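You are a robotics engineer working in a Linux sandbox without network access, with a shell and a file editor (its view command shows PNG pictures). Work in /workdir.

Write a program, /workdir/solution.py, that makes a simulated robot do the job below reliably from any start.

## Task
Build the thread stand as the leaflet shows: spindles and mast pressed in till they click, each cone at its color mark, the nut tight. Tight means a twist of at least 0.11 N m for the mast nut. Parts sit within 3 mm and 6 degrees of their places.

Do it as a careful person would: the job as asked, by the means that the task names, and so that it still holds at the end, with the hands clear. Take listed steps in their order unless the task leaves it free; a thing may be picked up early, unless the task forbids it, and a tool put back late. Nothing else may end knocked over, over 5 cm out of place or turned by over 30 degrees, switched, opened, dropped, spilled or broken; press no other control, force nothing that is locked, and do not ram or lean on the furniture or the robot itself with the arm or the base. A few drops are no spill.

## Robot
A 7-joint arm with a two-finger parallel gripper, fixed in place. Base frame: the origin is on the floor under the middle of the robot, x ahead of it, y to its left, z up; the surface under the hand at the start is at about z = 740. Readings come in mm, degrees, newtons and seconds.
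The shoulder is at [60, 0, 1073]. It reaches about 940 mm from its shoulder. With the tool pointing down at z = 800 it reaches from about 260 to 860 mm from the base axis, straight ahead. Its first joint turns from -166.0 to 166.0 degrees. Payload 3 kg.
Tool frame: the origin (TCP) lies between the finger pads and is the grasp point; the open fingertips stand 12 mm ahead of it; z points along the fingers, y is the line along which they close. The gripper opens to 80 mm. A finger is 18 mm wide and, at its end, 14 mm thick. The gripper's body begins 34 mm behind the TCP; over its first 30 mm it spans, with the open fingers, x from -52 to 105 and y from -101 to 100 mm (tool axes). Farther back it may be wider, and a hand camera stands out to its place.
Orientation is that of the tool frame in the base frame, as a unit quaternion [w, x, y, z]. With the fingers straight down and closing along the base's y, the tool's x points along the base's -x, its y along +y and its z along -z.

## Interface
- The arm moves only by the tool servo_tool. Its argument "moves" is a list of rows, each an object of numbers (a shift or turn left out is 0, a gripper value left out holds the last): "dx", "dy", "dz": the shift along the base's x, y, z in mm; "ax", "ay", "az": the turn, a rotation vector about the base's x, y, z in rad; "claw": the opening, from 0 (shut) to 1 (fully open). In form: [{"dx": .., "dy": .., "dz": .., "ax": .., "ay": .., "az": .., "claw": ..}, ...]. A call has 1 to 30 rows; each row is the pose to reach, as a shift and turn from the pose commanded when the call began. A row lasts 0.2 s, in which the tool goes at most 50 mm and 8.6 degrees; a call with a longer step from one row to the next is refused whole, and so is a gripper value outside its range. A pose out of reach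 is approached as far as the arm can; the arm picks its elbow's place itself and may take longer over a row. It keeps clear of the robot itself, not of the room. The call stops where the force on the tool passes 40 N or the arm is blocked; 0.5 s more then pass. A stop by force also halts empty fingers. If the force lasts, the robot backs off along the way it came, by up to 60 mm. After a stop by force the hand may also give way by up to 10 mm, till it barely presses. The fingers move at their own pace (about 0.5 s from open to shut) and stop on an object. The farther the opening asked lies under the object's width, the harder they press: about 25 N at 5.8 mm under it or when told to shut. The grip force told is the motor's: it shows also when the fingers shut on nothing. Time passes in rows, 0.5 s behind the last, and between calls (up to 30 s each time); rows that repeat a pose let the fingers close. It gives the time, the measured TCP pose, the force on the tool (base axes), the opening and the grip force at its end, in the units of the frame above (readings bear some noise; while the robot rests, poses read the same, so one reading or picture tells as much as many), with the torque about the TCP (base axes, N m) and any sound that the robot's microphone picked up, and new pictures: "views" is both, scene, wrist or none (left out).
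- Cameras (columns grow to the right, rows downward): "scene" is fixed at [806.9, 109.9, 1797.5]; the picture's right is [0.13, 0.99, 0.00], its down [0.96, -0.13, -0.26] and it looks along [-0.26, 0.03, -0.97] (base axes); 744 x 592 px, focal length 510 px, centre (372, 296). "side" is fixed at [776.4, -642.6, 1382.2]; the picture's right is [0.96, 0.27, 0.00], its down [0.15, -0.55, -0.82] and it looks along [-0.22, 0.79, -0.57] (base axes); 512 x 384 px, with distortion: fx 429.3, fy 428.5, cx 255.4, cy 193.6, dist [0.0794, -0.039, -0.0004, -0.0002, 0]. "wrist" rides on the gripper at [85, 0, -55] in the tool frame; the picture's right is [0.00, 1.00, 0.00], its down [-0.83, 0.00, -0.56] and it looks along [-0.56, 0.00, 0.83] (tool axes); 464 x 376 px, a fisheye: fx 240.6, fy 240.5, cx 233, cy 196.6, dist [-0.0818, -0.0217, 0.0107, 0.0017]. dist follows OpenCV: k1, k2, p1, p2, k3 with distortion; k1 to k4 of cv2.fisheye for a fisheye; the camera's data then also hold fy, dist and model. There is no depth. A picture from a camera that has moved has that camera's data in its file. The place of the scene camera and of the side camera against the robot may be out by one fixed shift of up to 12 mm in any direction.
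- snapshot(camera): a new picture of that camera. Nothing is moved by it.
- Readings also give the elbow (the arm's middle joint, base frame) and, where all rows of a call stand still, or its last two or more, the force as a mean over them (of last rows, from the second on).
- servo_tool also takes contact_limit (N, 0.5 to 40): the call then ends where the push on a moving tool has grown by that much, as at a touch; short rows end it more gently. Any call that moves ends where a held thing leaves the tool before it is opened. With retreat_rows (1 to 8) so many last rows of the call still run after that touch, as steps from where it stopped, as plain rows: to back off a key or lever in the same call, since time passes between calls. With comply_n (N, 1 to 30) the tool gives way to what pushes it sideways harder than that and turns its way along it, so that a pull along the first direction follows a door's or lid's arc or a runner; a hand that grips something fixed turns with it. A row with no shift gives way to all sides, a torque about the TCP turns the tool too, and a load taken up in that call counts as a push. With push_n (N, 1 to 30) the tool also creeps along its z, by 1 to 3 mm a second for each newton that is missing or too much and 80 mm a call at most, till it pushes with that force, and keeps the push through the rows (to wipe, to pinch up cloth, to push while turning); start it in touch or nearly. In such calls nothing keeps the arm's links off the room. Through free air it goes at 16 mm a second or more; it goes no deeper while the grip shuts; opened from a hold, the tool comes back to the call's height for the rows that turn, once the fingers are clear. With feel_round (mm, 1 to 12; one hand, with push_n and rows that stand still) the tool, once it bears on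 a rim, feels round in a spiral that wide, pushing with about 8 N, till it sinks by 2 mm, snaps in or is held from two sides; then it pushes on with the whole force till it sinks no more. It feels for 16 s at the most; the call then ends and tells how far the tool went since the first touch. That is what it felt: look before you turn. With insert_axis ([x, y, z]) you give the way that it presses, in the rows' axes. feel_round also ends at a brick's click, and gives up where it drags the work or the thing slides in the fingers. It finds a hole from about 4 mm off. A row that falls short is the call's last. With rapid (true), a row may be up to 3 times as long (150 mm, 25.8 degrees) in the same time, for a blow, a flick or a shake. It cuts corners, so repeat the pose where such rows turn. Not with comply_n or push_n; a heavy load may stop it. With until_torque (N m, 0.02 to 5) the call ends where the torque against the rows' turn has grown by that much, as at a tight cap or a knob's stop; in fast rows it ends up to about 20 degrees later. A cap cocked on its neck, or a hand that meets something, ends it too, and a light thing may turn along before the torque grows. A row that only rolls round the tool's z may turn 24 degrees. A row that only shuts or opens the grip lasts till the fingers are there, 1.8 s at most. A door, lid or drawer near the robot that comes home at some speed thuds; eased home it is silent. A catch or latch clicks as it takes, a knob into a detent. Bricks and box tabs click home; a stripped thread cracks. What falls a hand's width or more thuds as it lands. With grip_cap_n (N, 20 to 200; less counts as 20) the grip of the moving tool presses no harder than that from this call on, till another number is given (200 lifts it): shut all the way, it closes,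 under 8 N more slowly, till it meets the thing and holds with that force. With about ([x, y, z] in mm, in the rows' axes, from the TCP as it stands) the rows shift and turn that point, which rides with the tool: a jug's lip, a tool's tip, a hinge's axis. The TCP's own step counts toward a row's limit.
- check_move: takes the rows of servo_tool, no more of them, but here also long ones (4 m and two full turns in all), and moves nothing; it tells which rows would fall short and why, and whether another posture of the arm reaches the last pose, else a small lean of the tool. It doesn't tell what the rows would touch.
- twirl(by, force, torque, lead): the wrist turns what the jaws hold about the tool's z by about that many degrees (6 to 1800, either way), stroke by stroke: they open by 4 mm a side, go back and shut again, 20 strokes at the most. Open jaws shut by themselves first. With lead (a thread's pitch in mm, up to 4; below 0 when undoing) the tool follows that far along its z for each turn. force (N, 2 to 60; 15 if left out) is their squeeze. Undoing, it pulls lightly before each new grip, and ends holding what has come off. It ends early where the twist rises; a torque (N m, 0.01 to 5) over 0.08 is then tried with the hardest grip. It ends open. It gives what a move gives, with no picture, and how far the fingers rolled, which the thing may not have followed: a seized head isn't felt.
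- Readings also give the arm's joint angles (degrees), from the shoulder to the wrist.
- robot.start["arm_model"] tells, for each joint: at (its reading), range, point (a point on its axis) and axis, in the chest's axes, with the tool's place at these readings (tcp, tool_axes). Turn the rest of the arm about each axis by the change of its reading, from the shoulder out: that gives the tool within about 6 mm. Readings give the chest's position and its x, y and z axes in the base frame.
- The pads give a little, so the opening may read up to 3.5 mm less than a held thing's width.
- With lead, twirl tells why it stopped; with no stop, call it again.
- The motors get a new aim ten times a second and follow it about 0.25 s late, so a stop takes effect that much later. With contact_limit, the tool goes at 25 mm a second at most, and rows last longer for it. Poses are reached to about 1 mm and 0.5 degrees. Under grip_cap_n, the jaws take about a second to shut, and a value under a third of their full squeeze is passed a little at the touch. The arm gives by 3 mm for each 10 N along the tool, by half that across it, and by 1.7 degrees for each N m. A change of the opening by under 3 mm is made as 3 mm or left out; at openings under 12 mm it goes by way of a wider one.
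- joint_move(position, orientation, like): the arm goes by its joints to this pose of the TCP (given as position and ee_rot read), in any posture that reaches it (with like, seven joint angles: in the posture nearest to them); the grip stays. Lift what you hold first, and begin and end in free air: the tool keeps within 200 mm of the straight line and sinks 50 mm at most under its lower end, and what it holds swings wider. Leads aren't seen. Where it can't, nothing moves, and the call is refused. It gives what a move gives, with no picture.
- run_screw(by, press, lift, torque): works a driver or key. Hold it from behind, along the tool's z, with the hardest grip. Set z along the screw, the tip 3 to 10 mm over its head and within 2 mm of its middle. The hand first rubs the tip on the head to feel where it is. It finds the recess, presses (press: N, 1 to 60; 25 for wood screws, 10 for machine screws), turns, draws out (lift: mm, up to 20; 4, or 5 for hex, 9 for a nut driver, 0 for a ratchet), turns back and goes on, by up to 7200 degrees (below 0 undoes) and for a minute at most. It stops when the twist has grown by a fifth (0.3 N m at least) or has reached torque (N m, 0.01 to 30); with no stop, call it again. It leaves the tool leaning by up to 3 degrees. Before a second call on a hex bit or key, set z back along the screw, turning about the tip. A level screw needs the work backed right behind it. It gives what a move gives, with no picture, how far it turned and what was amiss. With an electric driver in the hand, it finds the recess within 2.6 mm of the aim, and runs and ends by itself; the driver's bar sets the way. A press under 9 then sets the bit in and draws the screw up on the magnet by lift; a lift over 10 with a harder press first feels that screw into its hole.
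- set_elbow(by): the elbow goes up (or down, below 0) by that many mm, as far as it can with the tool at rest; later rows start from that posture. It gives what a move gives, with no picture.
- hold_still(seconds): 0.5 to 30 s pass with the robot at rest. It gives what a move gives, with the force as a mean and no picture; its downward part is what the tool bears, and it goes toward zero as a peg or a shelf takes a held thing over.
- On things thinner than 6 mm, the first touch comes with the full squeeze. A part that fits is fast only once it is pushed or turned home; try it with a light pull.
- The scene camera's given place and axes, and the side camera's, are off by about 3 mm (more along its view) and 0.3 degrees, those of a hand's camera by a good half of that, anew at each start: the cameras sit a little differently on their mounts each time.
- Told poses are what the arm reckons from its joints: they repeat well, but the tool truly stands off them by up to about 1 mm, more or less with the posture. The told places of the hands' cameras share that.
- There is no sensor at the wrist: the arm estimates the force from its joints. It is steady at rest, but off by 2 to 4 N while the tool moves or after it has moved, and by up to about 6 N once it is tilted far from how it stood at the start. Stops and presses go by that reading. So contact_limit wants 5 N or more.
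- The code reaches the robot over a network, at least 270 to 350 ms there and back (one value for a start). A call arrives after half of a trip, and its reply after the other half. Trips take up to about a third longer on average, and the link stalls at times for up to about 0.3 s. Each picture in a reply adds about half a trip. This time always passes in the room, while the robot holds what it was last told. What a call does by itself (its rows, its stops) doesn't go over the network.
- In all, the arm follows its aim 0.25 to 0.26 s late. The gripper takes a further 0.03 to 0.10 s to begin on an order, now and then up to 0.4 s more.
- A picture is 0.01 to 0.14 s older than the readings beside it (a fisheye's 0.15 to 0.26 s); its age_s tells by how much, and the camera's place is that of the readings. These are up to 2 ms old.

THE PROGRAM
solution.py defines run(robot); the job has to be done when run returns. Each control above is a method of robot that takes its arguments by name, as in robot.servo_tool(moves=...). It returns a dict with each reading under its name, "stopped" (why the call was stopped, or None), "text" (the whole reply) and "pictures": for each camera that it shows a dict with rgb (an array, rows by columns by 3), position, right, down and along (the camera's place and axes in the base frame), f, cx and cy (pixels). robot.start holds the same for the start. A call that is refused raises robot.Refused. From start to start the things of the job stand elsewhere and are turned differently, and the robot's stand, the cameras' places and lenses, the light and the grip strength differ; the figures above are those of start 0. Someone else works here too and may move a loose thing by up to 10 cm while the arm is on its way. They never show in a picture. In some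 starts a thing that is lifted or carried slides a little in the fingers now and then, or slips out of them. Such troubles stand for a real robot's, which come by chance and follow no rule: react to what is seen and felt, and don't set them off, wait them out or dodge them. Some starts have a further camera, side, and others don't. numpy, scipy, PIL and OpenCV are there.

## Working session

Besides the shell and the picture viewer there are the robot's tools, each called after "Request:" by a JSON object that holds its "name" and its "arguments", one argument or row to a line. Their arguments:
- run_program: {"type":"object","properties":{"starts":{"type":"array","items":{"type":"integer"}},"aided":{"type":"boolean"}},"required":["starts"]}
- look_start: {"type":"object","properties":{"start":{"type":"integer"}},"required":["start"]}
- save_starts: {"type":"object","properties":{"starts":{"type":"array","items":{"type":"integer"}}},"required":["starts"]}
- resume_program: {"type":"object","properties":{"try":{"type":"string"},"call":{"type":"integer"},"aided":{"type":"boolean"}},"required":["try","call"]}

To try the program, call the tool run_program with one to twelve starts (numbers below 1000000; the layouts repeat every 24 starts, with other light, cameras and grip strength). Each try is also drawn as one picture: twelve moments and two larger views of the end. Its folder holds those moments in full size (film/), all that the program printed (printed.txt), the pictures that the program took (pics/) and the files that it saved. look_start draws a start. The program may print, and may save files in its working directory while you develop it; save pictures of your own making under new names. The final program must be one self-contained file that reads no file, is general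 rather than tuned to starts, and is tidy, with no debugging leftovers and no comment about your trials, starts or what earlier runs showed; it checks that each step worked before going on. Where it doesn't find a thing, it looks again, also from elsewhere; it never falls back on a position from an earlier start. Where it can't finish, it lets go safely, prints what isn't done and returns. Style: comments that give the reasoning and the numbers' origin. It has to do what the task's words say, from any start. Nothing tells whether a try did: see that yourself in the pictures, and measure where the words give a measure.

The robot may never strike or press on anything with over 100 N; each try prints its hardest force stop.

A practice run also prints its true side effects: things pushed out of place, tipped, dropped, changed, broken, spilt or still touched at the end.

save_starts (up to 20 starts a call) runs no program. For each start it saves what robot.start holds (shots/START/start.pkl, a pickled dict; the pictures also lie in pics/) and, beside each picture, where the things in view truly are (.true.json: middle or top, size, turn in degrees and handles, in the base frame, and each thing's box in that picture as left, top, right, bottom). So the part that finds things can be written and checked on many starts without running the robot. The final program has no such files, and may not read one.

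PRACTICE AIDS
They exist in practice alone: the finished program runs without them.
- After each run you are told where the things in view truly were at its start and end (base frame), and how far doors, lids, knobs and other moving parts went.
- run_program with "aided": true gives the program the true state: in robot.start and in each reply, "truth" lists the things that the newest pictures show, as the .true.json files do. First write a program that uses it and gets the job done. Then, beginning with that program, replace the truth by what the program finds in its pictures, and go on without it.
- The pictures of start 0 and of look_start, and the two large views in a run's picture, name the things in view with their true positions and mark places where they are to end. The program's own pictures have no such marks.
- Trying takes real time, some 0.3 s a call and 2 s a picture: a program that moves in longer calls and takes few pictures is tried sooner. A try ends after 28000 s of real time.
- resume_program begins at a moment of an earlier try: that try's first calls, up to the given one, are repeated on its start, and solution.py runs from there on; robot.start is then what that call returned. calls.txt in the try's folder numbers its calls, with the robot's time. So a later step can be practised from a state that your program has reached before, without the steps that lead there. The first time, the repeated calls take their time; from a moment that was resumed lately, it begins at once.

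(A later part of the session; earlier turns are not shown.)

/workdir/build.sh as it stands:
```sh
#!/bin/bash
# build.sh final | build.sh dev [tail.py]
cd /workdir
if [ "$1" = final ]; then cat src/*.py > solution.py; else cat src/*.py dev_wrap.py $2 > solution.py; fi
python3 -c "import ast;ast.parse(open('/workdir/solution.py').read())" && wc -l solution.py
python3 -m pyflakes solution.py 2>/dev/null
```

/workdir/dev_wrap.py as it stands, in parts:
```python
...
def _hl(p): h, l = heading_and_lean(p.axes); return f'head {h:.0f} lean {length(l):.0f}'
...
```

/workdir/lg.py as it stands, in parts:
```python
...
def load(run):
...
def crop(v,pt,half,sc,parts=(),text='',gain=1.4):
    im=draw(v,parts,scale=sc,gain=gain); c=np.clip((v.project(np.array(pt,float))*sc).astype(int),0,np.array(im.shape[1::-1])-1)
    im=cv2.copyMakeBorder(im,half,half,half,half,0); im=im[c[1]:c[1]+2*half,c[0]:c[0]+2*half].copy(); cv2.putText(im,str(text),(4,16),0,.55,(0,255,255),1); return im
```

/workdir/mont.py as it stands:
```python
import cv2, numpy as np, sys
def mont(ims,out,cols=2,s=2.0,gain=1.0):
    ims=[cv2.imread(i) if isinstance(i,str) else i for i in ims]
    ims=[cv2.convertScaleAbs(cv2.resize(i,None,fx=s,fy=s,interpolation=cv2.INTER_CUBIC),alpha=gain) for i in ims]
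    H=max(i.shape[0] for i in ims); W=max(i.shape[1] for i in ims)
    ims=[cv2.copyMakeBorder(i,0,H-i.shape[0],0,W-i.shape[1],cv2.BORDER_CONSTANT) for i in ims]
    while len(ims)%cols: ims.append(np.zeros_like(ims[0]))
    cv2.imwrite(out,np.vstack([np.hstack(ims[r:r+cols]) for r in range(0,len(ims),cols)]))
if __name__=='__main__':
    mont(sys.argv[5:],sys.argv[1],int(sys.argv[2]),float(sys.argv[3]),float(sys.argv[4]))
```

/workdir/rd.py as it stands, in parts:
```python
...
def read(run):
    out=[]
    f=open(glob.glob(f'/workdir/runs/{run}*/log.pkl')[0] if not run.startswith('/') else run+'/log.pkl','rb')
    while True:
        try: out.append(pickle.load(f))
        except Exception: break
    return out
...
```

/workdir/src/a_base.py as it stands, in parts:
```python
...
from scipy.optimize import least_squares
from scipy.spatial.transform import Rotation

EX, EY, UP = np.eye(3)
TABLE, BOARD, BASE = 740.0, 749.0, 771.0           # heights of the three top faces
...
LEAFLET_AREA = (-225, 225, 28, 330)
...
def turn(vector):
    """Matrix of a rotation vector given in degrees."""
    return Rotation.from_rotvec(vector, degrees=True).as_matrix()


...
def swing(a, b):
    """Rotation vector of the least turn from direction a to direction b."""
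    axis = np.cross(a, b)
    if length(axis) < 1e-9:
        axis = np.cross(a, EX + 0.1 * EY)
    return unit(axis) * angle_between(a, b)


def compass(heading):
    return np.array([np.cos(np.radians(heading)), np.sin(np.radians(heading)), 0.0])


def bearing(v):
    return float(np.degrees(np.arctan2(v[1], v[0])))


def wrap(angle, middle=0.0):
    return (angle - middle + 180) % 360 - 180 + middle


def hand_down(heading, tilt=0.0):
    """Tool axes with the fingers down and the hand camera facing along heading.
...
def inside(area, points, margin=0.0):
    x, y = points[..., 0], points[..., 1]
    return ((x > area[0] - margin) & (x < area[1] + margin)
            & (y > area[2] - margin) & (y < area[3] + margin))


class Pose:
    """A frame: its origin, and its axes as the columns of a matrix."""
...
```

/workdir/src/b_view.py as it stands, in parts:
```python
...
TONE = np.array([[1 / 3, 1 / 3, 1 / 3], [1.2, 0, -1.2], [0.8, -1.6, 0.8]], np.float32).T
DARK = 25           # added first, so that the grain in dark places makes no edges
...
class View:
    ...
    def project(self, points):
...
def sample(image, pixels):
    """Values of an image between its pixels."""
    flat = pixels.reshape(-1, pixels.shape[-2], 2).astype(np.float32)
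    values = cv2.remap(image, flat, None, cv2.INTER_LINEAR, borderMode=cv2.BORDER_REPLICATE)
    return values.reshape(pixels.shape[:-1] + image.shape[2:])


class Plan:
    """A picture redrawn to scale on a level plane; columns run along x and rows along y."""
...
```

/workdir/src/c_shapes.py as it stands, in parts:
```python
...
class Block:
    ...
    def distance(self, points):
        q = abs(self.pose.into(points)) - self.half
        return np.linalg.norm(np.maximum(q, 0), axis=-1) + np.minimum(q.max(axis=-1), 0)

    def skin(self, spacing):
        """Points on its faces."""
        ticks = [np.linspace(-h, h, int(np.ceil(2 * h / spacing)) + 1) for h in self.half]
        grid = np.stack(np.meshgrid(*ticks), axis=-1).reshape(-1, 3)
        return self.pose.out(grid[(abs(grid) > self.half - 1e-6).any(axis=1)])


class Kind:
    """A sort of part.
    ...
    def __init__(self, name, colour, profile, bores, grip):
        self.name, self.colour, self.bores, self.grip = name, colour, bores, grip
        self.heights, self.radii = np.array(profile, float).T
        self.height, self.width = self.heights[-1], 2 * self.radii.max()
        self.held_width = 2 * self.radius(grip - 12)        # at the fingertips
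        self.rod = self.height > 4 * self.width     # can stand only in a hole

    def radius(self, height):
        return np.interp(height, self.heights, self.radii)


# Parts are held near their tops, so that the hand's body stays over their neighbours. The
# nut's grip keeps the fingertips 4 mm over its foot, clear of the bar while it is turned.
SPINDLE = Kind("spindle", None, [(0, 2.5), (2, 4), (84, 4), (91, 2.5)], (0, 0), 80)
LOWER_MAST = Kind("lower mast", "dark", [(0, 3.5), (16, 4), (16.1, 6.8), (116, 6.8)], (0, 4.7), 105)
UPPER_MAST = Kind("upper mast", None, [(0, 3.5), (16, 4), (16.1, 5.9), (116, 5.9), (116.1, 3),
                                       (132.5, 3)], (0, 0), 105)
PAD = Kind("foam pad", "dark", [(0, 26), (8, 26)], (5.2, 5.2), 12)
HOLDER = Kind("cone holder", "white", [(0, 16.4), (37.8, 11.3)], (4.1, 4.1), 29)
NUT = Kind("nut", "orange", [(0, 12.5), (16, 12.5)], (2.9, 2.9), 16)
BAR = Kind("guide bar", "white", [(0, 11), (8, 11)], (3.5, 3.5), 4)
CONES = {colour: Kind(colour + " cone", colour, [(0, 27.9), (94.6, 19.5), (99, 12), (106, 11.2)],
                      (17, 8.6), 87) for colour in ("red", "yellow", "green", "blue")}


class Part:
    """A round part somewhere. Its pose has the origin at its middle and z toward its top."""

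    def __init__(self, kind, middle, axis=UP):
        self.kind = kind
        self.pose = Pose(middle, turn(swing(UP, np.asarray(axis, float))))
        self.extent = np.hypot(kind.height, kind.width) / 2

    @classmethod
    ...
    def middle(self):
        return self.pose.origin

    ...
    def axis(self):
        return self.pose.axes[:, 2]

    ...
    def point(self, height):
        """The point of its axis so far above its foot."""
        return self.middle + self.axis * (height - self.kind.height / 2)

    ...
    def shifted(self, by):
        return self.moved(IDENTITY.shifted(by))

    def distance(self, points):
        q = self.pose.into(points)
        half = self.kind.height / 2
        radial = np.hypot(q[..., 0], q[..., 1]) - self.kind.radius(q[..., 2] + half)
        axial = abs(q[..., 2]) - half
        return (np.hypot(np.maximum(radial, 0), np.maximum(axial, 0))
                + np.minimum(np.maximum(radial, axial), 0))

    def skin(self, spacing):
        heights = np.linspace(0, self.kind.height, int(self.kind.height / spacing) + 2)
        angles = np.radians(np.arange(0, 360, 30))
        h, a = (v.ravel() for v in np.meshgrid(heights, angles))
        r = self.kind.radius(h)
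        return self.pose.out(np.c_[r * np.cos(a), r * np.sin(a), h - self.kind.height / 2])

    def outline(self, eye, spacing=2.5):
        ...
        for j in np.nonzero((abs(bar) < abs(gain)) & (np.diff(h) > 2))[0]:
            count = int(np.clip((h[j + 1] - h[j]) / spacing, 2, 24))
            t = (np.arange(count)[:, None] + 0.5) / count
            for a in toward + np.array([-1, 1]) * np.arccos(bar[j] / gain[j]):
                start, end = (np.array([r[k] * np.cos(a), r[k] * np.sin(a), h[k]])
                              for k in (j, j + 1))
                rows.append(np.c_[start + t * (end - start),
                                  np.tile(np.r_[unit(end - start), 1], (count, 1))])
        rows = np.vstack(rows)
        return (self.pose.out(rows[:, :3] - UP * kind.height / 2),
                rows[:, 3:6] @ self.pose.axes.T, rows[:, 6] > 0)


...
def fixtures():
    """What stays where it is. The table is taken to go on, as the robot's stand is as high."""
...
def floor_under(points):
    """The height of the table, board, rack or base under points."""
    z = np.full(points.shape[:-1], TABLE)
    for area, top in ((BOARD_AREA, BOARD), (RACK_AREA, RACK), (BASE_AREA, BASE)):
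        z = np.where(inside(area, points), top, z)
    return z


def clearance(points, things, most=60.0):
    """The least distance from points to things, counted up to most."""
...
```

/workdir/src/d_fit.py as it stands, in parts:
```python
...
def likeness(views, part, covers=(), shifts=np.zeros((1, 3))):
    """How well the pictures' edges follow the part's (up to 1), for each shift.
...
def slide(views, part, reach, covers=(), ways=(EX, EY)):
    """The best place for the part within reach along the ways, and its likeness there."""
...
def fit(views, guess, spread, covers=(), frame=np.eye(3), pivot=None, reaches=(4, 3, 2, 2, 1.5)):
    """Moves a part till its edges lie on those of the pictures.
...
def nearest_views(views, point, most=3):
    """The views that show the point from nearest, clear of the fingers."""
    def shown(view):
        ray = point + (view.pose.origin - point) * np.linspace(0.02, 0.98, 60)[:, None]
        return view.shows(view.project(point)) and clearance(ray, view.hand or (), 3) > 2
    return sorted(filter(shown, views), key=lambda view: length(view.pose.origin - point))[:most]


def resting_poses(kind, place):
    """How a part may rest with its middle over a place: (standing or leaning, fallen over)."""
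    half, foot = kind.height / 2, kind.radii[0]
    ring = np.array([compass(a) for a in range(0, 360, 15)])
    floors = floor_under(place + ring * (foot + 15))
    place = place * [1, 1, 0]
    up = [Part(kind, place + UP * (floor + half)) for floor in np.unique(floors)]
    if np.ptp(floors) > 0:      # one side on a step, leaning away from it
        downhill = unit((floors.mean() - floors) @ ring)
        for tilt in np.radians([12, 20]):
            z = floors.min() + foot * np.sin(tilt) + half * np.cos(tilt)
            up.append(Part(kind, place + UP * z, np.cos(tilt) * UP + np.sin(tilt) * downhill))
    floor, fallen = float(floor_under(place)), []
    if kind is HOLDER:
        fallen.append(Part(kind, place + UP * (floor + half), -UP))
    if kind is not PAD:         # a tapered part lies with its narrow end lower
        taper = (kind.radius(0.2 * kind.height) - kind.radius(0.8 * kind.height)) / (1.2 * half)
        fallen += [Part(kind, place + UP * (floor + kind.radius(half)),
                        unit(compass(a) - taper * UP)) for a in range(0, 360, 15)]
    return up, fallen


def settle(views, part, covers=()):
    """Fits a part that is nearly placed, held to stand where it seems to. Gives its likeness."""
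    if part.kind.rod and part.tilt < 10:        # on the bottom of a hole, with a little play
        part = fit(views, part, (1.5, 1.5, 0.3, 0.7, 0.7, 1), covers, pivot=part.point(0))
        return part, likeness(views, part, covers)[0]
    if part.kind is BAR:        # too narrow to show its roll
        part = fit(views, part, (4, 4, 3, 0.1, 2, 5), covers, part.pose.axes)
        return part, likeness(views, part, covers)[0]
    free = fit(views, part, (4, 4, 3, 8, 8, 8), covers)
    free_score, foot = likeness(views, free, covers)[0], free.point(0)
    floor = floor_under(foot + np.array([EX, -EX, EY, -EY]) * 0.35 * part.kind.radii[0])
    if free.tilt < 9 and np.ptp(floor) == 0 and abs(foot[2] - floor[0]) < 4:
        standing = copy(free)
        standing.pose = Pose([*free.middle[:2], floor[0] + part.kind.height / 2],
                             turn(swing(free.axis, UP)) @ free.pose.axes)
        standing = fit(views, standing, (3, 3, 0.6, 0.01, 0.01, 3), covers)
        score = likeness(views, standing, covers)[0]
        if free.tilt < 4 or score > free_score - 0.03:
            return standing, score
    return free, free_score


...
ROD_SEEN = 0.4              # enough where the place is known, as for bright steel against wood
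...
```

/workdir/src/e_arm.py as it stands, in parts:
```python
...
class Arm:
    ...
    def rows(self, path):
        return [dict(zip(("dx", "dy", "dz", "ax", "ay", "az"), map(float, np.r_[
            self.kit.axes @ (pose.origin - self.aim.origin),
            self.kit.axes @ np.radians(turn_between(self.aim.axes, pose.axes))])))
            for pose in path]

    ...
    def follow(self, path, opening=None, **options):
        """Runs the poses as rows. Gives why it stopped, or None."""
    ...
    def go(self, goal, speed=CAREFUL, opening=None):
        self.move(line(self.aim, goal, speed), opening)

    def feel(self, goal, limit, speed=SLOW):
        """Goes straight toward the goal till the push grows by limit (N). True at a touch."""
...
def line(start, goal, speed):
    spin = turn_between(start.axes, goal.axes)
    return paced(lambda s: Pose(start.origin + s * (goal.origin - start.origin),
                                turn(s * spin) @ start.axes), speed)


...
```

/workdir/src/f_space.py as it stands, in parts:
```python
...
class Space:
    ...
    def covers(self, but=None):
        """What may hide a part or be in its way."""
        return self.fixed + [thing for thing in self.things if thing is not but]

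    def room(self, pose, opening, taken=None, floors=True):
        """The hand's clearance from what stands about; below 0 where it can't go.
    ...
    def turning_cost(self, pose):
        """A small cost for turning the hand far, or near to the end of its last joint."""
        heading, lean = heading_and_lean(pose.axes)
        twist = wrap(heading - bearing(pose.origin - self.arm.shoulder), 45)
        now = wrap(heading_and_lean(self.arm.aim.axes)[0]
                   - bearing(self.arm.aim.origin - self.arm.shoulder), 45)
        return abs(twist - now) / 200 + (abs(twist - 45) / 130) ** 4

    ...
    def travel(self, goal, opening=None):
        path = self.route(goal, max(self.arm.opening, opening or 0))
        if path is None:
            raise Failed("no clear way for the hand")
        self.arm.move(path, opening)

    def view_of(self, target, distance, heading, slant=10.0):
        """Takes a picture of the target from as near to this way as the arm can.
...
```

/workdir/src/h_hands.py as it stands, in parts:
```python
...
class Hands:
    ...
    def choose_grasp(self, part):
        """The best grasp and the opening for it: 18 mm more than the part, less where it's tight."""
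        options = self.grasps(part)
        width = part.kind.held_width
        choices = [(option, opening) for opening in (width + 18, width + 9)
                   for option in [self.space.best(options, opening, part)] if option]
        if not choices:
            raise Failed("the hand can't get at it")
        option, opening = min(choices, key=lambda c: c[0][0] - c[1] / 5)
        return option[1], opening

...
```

View /workdir/v/a.png

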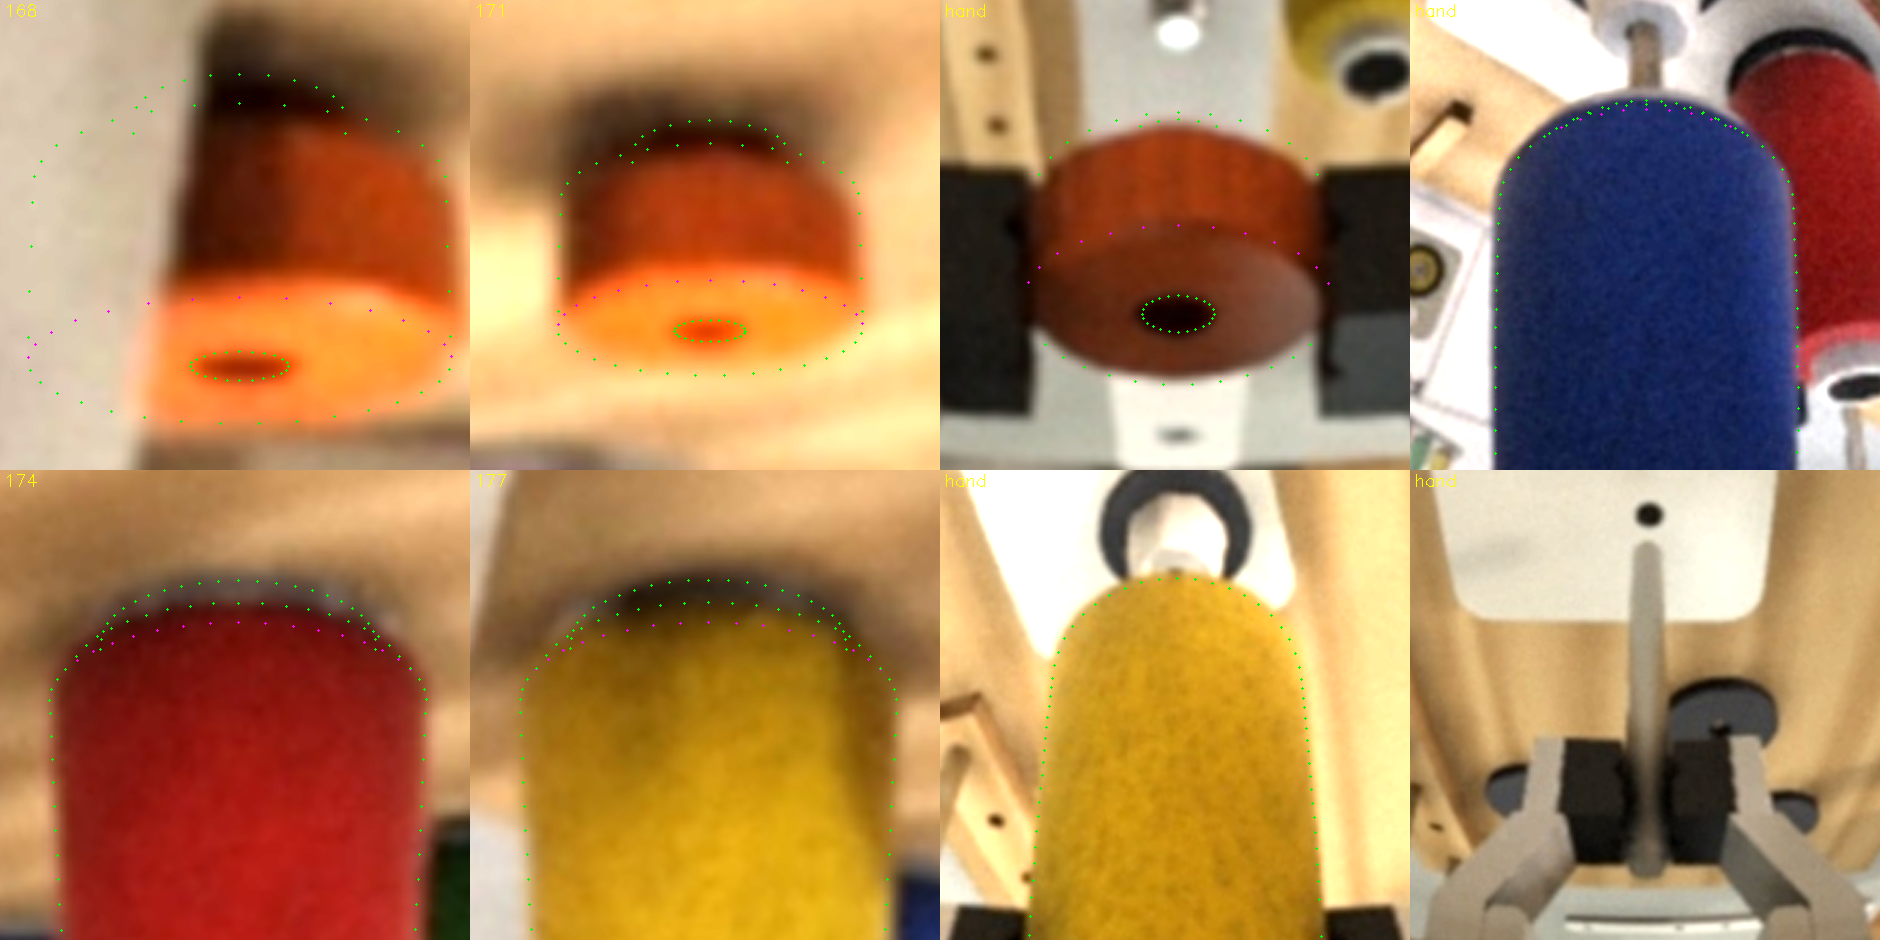

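```bash
cd /workdir && python3 - <<'E'
def sub(f,a,b):
    s=open(f).read(); assert s.count(a)==1,(f,a,s.count(a)); open(f,'w').write(s.replace(a,b))
f='src/c_shapes.py'
sub(f,'''        self.held_width = 2 * self.radius(grip - 12)        # at the fingertips
        self.rod = self.height > 4 * self.width     # can stand only in a hole

    def radius(self, height):
        return np.interp(height, self.heights, self.radii)
''','''        self.rod = self.height > 4 * self.width     # can stand only in a hole

    def radius(self, height):
        return np.interp(height, self.heights, self.radii)

    def width_at(self, height):
        """What the pads close on when the TCP is at this height."""
        return 2 * float(self.radius(height + np.arange(-12, 6)).max())

    @cached_property
    def rests(self):
        """The ways it lies still on a level floor, as (tilt, height of its middle).

        They are the sides of its outline's hull that have its centre of mass over them.
        """
        h = np.linspace(0, self.height, 60)
        mass = np.array([0, np.average(h, weights=self.radius(h) ** 2) - self.height / 2])
        outline = np.c_[self.radii, self.heights - self.height / 2]
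        hull = ConvexHull(np.vstack([outline, outline * [-1, 1]]))
        return [(float(np.degrees(np.arccos(np.clip(-up, -1, 1)))), -offset)
                for (out, up, offset), (a, b) in zip(hull.equations, hull.points[hull.simplices])
                if out > -1e-6 and 0 < (mass - a) @ (b - a) < (b - a) @ (b - a)]
''')
sub(f,'''NUT = Kind("nut", "orange", [(0, 12.5), (16, 12.5)], (2.9, 2.9), 16)''','''NUT = Kind("nut", "orange", [(0, 6.5), (6, 6.5), (6.1, 12.1), (16, 12.1)], (2.9, 2.9), 16)''')
sub(f,'''CONES = {colour: Kind(colour + " cone", colour, [(0, 27.9), (94.6, 19.5), (99, 12), (106, 11.2)],
                      (17, 8.6), 87) for colour in ("red", "yellow", "green", "blue")}''','''CONES = {colour: Kind(colour + " cone", colour, [(0, 21.5), (5.5, 21), (9.5, 26.9), (94.6, 19.5),
                                                 (99, 12), (106, 11.2)], (19, 8.6), 87)
         for colour in ("red", "yellow", "green", "blue")}''')
sub(f,'''        self.kind = kind
        self.pose = Pose(middle, turn(swing(UP, np.asarray(axis, float))))
''','''        self.kind = kind
        self.pose = Pose(middle, turn(swing(UP, np.asarray(axis, float))))
        self.squash = 1.0       # foam between the fingers is narrower along its y
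''')
sub(f,'''        rows = np.vstack(rows)
        return (self''','''        rows = np.vstack(rows)
        rows[:, [1, 4]] *= self.squash
        return (self''')
sub('src/a_base.py','from scipy.spatial.transform','from scipy.spatial import ConvexHull\nfrom scipy.spatial.transform')
f='src/d_fit.py'
s=open(f).read()
a=s.index("    floor, fallen = float(floor_under(place)), []"); b=s.index("def settle(")
s=s[:a]+'''    fallen = [Part(kind, place + UP * (floor_under(place) + height), tilted(tilt, heading))
              for tilt, height in kind.rests if tilt > 1 and (kind is not PAD or tilt < 179)
              for heading in range(0, 360 if tilt < 179 else 1, 15)]
    return up, fallen


'''+s[b:]
s=s.replace('''        for tilt in np.radians([12, 20]):
            z = floors.min() + foot * np.sin(tilt) + half * np.cos(tilt)
            up.append(Part(kind, place + UP * z, np.cos(tilt) * UP + np.sin(tilt) * downhill))
''','''        for tilt in np.radians([12, 20, 32]):
            z = floors.min() + foot * np.sin(tilt) + half * np.cos(tilt)
            up.append(Part(kind, place + UP * z, np.cos(tilt) * UP + np.sin(tilt) * downhill))
''')
s+='''

def streaks(view, kind, area):
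    """Yields rods lying flat where the view has a streak of their size, the clearest first.

    Steel mirrors what is round it, so it has no colour of its own; it differs from the floor on
    both its sides, and unlike the edges of the furniture it ends.
    """
    step, radius = 2.0, kind.width / 2
    plan = Plan(view, area, BOARD + radius + 5, step)
    tone = cv2.GaussianBlur(np.log(plan.rgb + DARK) @ TONE, (0, 0), radius / 3 / step)
    free = plan.valid & ~inside(LEAFLET_AREA, plan.points, -8)
    free &= view.project(plan.points)[..., 1] < 0.66 * len(view.rgb)        # above the fingers
    grid = np.dstack(np.meshgrid(*map(np.arange, free.shape[::-1]))).astype(np.float32)
    half = kind.height / 2 / step
    x, y = np.meshgrid(*[np.arange(-int(half) - 14, int(half) + 15)] * 2)
    headings, scores = np.arange(0, 180, 6), []
    for heading in headings:
        along, across = compass(heading)[:2], compass(heading + 90)[:2]
        left, right = (tone - sample(tone, grid + side * across * (radius + 3) / step)
                       for side in (-1, 1))
        ridge = np.maximum((left * right).sum(axis=2), 0)
        ridge = ridge / (ridge + 0.12 ** 2) * free
        t, on_line = x * along[0] + y * along[1], abs(x * across[0] + y * across[1]) < 1
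        body, *ends = (cv2.filter2D(ridge, -1, np.float32(mask / mask.sum())) for mask in (
            on_line & (abs(t) < 0.9 * half), on_line & (abs(t - half - 9) < 5),
            on_line & (abs(t + half + 9) < 5)))
        scores.append(body - 0.6 * np.maximum(*ends))
    scores = np.array(scores)
    while scores.max() > 0.2:
        i, row, column = np.unravel_index(scores.argmax(), scores.shape)
        rod = Part(kind, plan.point(column, row), compass(headings[i]))
        scores[:, rod.distance(plan.points) < 4] = 0
        yield rod


def raised(rod, eye, heights):
    """The rod with its ends moved along their lines of sight to other heights."""
    ends = [end + (eye - end) * (z - end[2]) / (eye - end)[2]
            for end, z in zip((rod.point(0), rod.point(rod.kind.height)), heights)]
    return Part(rod.kind, (ends[0] + ends[1]) / 2, ends[1] - ends[0])


def find_fallen_rod(views, kind, area, covers, earlier):
    """A rod that lies or leans somewhere, as a list of one or none.

    What the earlier views show at the same place belongs to the furniture.
    """
    def merit(rod):
        before = likeness(nearest_views(earlier, rod.middle), rod, covers)[0]
        sunk = max(0.0, -clearance(rod.skin(10), covers, 0) - 3)
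        return (likeness(nearest_views(views, rod.middle), rod, covers)[0]
                - max(0.0, before - 0.15) - sunk / 10)

    tried = []
    for view in views:
        for rod in islice(streaks(view, kind, area), 8):
            eye = view.pose.origin
            flat = raised(rod, eye, [floor_under(rod.middle) + kind.width / 2] * 2)
            before = likeness(nearest_views(earlier, flat.middle), flat, covers)[0]
            tried.append((slide([view], flat, 2.5, covers)[1] - before, flat, eye))
    best = ([], ROD_SEEN)
    for _, flat, eye in sorted(tried, key=lambda t: -t[0])[:5]:
        near = nearest_views(views, flat.middle)
        levels = flat.middle[2] + np.array([-22, -9, 0, 8, 15, 22, 32, 45])
        levels = levels[levels > TABLE]
        rods = [raised(flat, eye, heights) for heights in product(levels, repeat=2)]
        rods.sort(key=lambda rod: 0.002 * abs(rod.tilt - 90) - likeness(near, rod, covers)[0])
        for rod in [flat] + rods[:2]:
            rod = settle_rod(near, rod, covers)
            if merit(rod) > best[1]:
                best = ([rod], merit(rod))
    return best[0]


def flipped(part):
    return Part(part.kind, part.middle, -part.axis)


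def settle_rod(views, rod, covers):
    """Fits a fallen rod: across its length, then along it, where only its ends tell."""
    rod = fit(views, rod, (3, 3, 3, 4, 4, 4), covers)
    rod = slide(views, rod, 14, covers, ways=(rod.axis,))[0]
    return fit(views, rod, (3, 3, 3, 4, 4, 4), covers)
'''
open(f,'w').write(s)
sub('src/a_base.py','''def bearing(v):''','''def tilted(tilt, heading):
    """The direction that leans from straight up by tilt toward heading."""
    return np.cos(np.radians(tilt)) * UP + np.sin(np.radians(tilt)) * compass(heading)


def bearing(v):''')
s=open('src/h_hands.py').read()
s=s.replace('kind.held_width','kind.width_at(kind.grip)').replace('part.kind.width_at(kind.grip)','part.kind.width_at(part.kind.grip)').replace('target.kind.width_at(kind.grip)','target.kind.width_at(target.kind.grip)').replace('space.load.kind.width_at(kind.grip)','space.load.kind.width')
open('src/h_hands.py','w').write(s)
E
export OMP_NUM_THREADS=1; cat > /tmp/p.py <<'E'
from lg import *
import time
for k in (SPINDLE,LOWER_MAST,UPPER_MAST,PAD,HOLDER,NUT,CONES['red']): print(k.name,np.round(k.rests,1).tolist())
A=load('014_start103'); ks=sorted(A); early=[A[k] for k in ks if k<55]; print(len(early))
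views=[A[156],A[159]]; fx=fixtures(); covers=fx[2:]+views[0].things
area=(-200,140,-190,130)
for v in views:
    t=time.time(); S=list(islice(streaks(v,SPINDLE,area),8)); print(time.time()-t,[(r.middle[:2].round().tolist(),round(bearing(r.axis))) for r in S])
t=time.time(); R=find_fallen_rod(views,SPINDLE,area,covers,early); print(time.time()-t,[(r.middle,r.tilt,bearing(r.axis),likeness(views,r,covers)) for r in R])
V=load('015_start103'); k2=sorted(V)[:4]; r=R[0]
for vs in ([k] for k in k2):
    vs=[V[k] for k in vs]
    for q in (r,flipped(r)):
        q=settle_rod(vs,q,covers); print(q.middle,round(q.tilt,1),round(bearing(q.axis),1),likeness(vs,q,covers).round(2).tolist())
vs=[V[k] for k in k2]
for q in (flipped(r),r):
    q=settle_rod(vs,q,covers); print('all',q.middle,round(q.tilt,1),round(bearing(q.axis),1),likeness(vs,q,covers).round(2).tolist())
mont([crop(v,q.middle,300,3,[q],gain=1.6) for v in vs+views],'v/a.png',3,1)
E
python3 - < /tmp/p.py
```

```text
spindle [[90.0, 4.0], [180.0, 45.5], [0.0, 45.5]]
lower mast [[90.0, 6.8], [180.0, 58.0], [0.0, 58.0]]
upper mast [[90.0, 5.9], [0.0, 66.2], [180.0, 66.2]]
foam pad [[0.0, 4.0], [90.0, 26.0], [180.0, 4.0]]
cone holder [[0.0, 18.9], [97.7, 13.7], [180.0, 18.9]]
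nut [[90.0, 12.1], [180.0, 8.0], [47.4, 10.2], [0.0, 8.0]]
red cone [[95.0, 23.0], [180.0, 53.0], [0.0, 53.0]]
17
0.336590051651001 [([-30.0, -42.0], 174), ([-32.0, -50.0], 168), ([-126.0, -138.0], 30), ([-88.0, -58.0], 0), ([124.0, -56.0], 0), ([-82.0, -122.0], 12), ([98.0, 12.0], 90), ([-98.0, -16.0], 90)]
0.33675050735473633 [([-30.0, -50.0], 174), ([84.0, -130.0], 174), ([-200.0, -26.0], 0), ([22.0, -52.0], 6), ([134.0, -132.0], 0), ([-28.0, -42.0], 168), ([76.0, -52.0], 174), ([-200.0, -56.0], 0)]
5.467259645462036 [(array([-24.9, -40.6, 753.7]), 87.82385123064293, 171.0483410940377, array([0.7]))]
[-24.5 -40.  753.6] 86.4 170.7 [0.59]
[-25.3 -40.2 756.1] 94.4 -9.2 [0.64]
[-24.6 -40.2 754.1] 87.1 168.8 [0.58]
[-25.2 -40.2 754.9] 92.4 -10.7 [0.6]
[-27.8 -39.8 749.8] 91.7 173.3 [0.59]
[-27.2 -40.  751.3] 88.3 -6.0 [0.6]
[-25.5 -41.4 752.1] 90.1 171.8 [0.77]
[-25.6 -41.5 752.4] 89.6 -8.4 [0.76]
all [-25.  -40.3 752.5] 91.5 -9.7 [0.62]
all [-25.2 -40.9 751.2] 89.8 171.8 [0.69]
```

View /workdir/v/a.png

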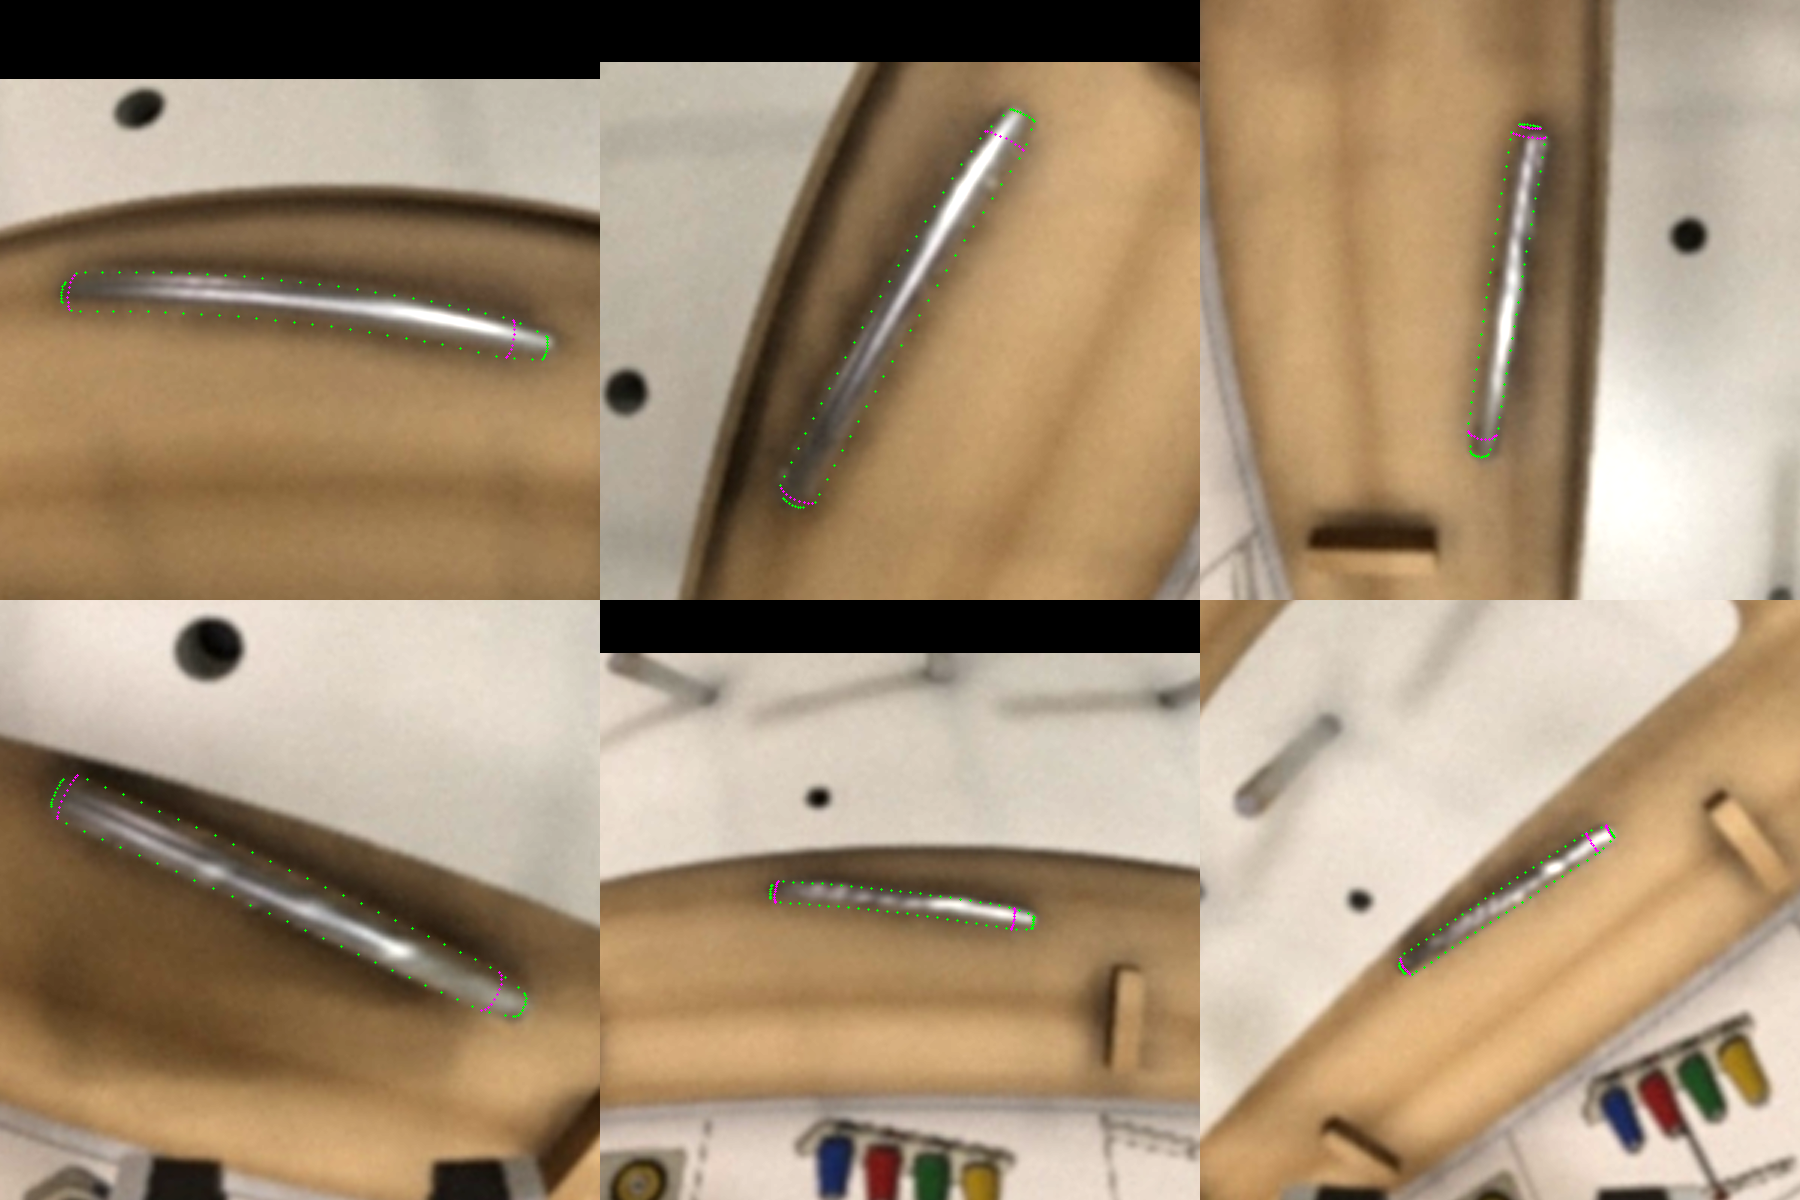

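```bash
cd /workdir && cat > tail_x.py <<'E'
def after(job):
    sp, a = job.space, job.arm
    rod = Part(SPINDLE, [-25.2, -40.9, 753], compass(171.8))
    def see(near):
        vs = [sp.view_of(near, 190, h, s) for h, s in ((90, 5), (150, 20))]
        R = find_fallen_rod(vs, SPINDLE, np.repeat(near[:2], 2) + [-110, 110, -110, 110], sp.floors[2:] + sp.covers(), [])
        print('rod', [(r.middle, round(r.tilt), round(bearing(r.axis))) for r in R]); r = R[0]
        return Part(SPINDLE, [*r.middle[:2], floor_under(r.middle) + 4], r.axis * [1, 1, 0])
    def drag(rod, by, push):
        opts = [(abs(wrap(2 * (h - bearing(rod.axis) - 90))) / 20 + sp.turning_cost(p), p) for h in range(0, 360, 10)
                for p in [Pose(rod.middle + 18 * UP, hand_down(h))] if sp.room(p.shifted(by), 1) > 0]
        p = sp.best(opts, 1)[1]
        sp.travel(p.shifted(6 * UP), 0); print(_hl(p), 'touch', a.feel(p.shifted(-4 * UP), 5, 1.5), a.pose.origin)
        print(a.follow([a.aim] * 3 + line(a.aim, a.aim.shifted(by), 5), push_n=push), a.pose.origin, a.reply['force']); a.aim = a.pose
        a.go(a.aim.shifted(30 * UP), 8)
        return see(rod.middle + by)
    way = lambda r: r.axis * np.sign(r.axis[0])
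    rod = drag(rod, -50 * way(rod), 6)
    rod = drag(rod, 20 * np.cross(UP, way(rod)), 6)
    rod = drag(rod, -20 * np.cross(UP, way(rod)), 6)
    rod = drag(rod, -60 * EX, 10)
E
./build.sh dev "tail_res.py tail_x.py"
```

```text
2008 solution.py
```

Request:
{"name": "resume_program", "arguments": {
  "try": "runs/014_start103",
  "call": 153
}}

```text
start 103: the program ran to its end; ended at 256 s after 0 calls; force stops 0; side effects: none; picture: runs/016_start103/film.png
truly, at the start (base frame, mm): foam pad middle [34.0, 670.0, 750.0], turned 70.0 degrees; cone holder middle [106.0, 354.0, 768.0], turned -40.0 degrees; yellow thread cone middle [715.0, 462.0, 802.0], turned 0.0 degrees; foam pad middle [136.0, 540.0, 753.0], turned -33.0 degrees; cone holder middle [538.0, 343.0, 768.0], turned 83.0 degrees; green thread cone middle [615.0, 567.0, 802.0], turned 0.0 degrees; foam pad middle [29.0, 416.0, 753.0], turned 142.0 degrees; cone holder middle [291.0, 318.0, 763.0], turned 26.0 degrees; red thread cone middle [615.0, 462.0, 802.0], turned 0.0 degrees; foam pad middle [316.0, 397.0, 753.0], turned 77.0 degrees; cone holder middle [706.0, 379.0, 768.0], turned 60.0 degrees; blue thread cone middle [744.0, 578.0, 802.0], turned -121.0 degrees; thread guide bar middle [380.0, 622.0, 765.0], turned 0.0 degrees; spindle middle [-5.0, 612.0, 794.0], turned 0.0 degrees; spindle middle [35.0, 612.0, 794.0], turned 0.0 degrees; spindle middle [75.0, 612.0, 794.0], turned 0.0 degrees
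truly, at the end (base frame, mm): foam pad middle [34.0, 670.0, 750.0], turned 71.0 degrees; cone holder middle [106.0, 354.0, 768.0], turned -40.0 degrees; yellow thread cone middle [715.0, 462.0, 802.0], turned 0.0 degrees; foam pad middle [136.0, 540.0, 753.0], turned -33.0 degrees; cone holder middle [538.0, 343.0, 768.0], turned 83.0 degrees; green thread cone middle [615.0, 567.0, 802.0], turned 0.0 degrees; foam pad middle [29.0, 416.0, 753.0], turned 142.0 degrees; cone holder middle [291.0, 318.0, 763.0], turned 26.0 degrees; red thread cone middle [615.0, 462.0, 802.0], turned 0.0 degrees; foam pad middle [316.0, 397.0, 753.0], turned 77.0 degrees; cone holder middle [706.0, 379.0, 768.0], turned 60.0 degrees; blue thread cone middle [744.0, 578.0, 802.0], turned -121.0 degrees; thread guide bar middle [-121.0, 474.0, 744.0], turned -90.0 degrees; spindle middle [268.0, 495.0, 800.0], turned -31.0 degrees; spindle middle [343.0, 495.0, 800.0], turned -32.0 degrees; spindle middle [418.0, 495.0, 800.0], turned -31.0 degrees
Traceback (most recent call last):
  File "solution.py", line 1984, in run
    try: after(job)
         ~~~~~^^^^^
  File "solution.py", line 2005, in after
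    rod = drag(rod, -50 * way(rod), 6)
  File "solution.py", line 1999, in drag
    p = sp.best(opts, 1)[1]
        ~~~~~~~~~~~~~~~~^^^
TypeError: 'NoneType' object is not subscriptable

calls 153 time 0 real 0
```

```bash
cd /workdir && ls && wc -l src/*.py && cat build.sh
```

```text
build.sh
cal0.npy
cam.py
dev_wrap.py
ds.py
fake.py
lay.py
lg.py
lib0.py
meas.py
mkres.py
mont.py
pics
prof.py
rd.py
runs
shots
show.sh
solution.py
src
start0
t.py
t2.py
t3.py
tail_cm.py
tail_data.py
tail_res.py
tail_x.py
v
  137 src/a_base.py
  201 src/b_view.py
  234 src/c_shapes.py
  339 src/d_fit.py
  213 src/e_arm.py
  150 src/f_space.py
  163 src/g_eyes.py
  244 src/h_hands.py
  190 src/i_job.py
    4 src/z_run.py
 1875 total
#!/bin/bash
# build.sh final | build.sh dev [tail.py]
cd /workdir
if [ "$1" = final ]; then cat src/*.py > solution.py; else cat src/*.py dev_wrap.py $2 > solution.py; fi
python3 -c "import ast;ast.parse(open('/workdir/solution.py').read())" && wc -l solution.py
python3 -m pyflakes solution.py 2>/dev/null
```

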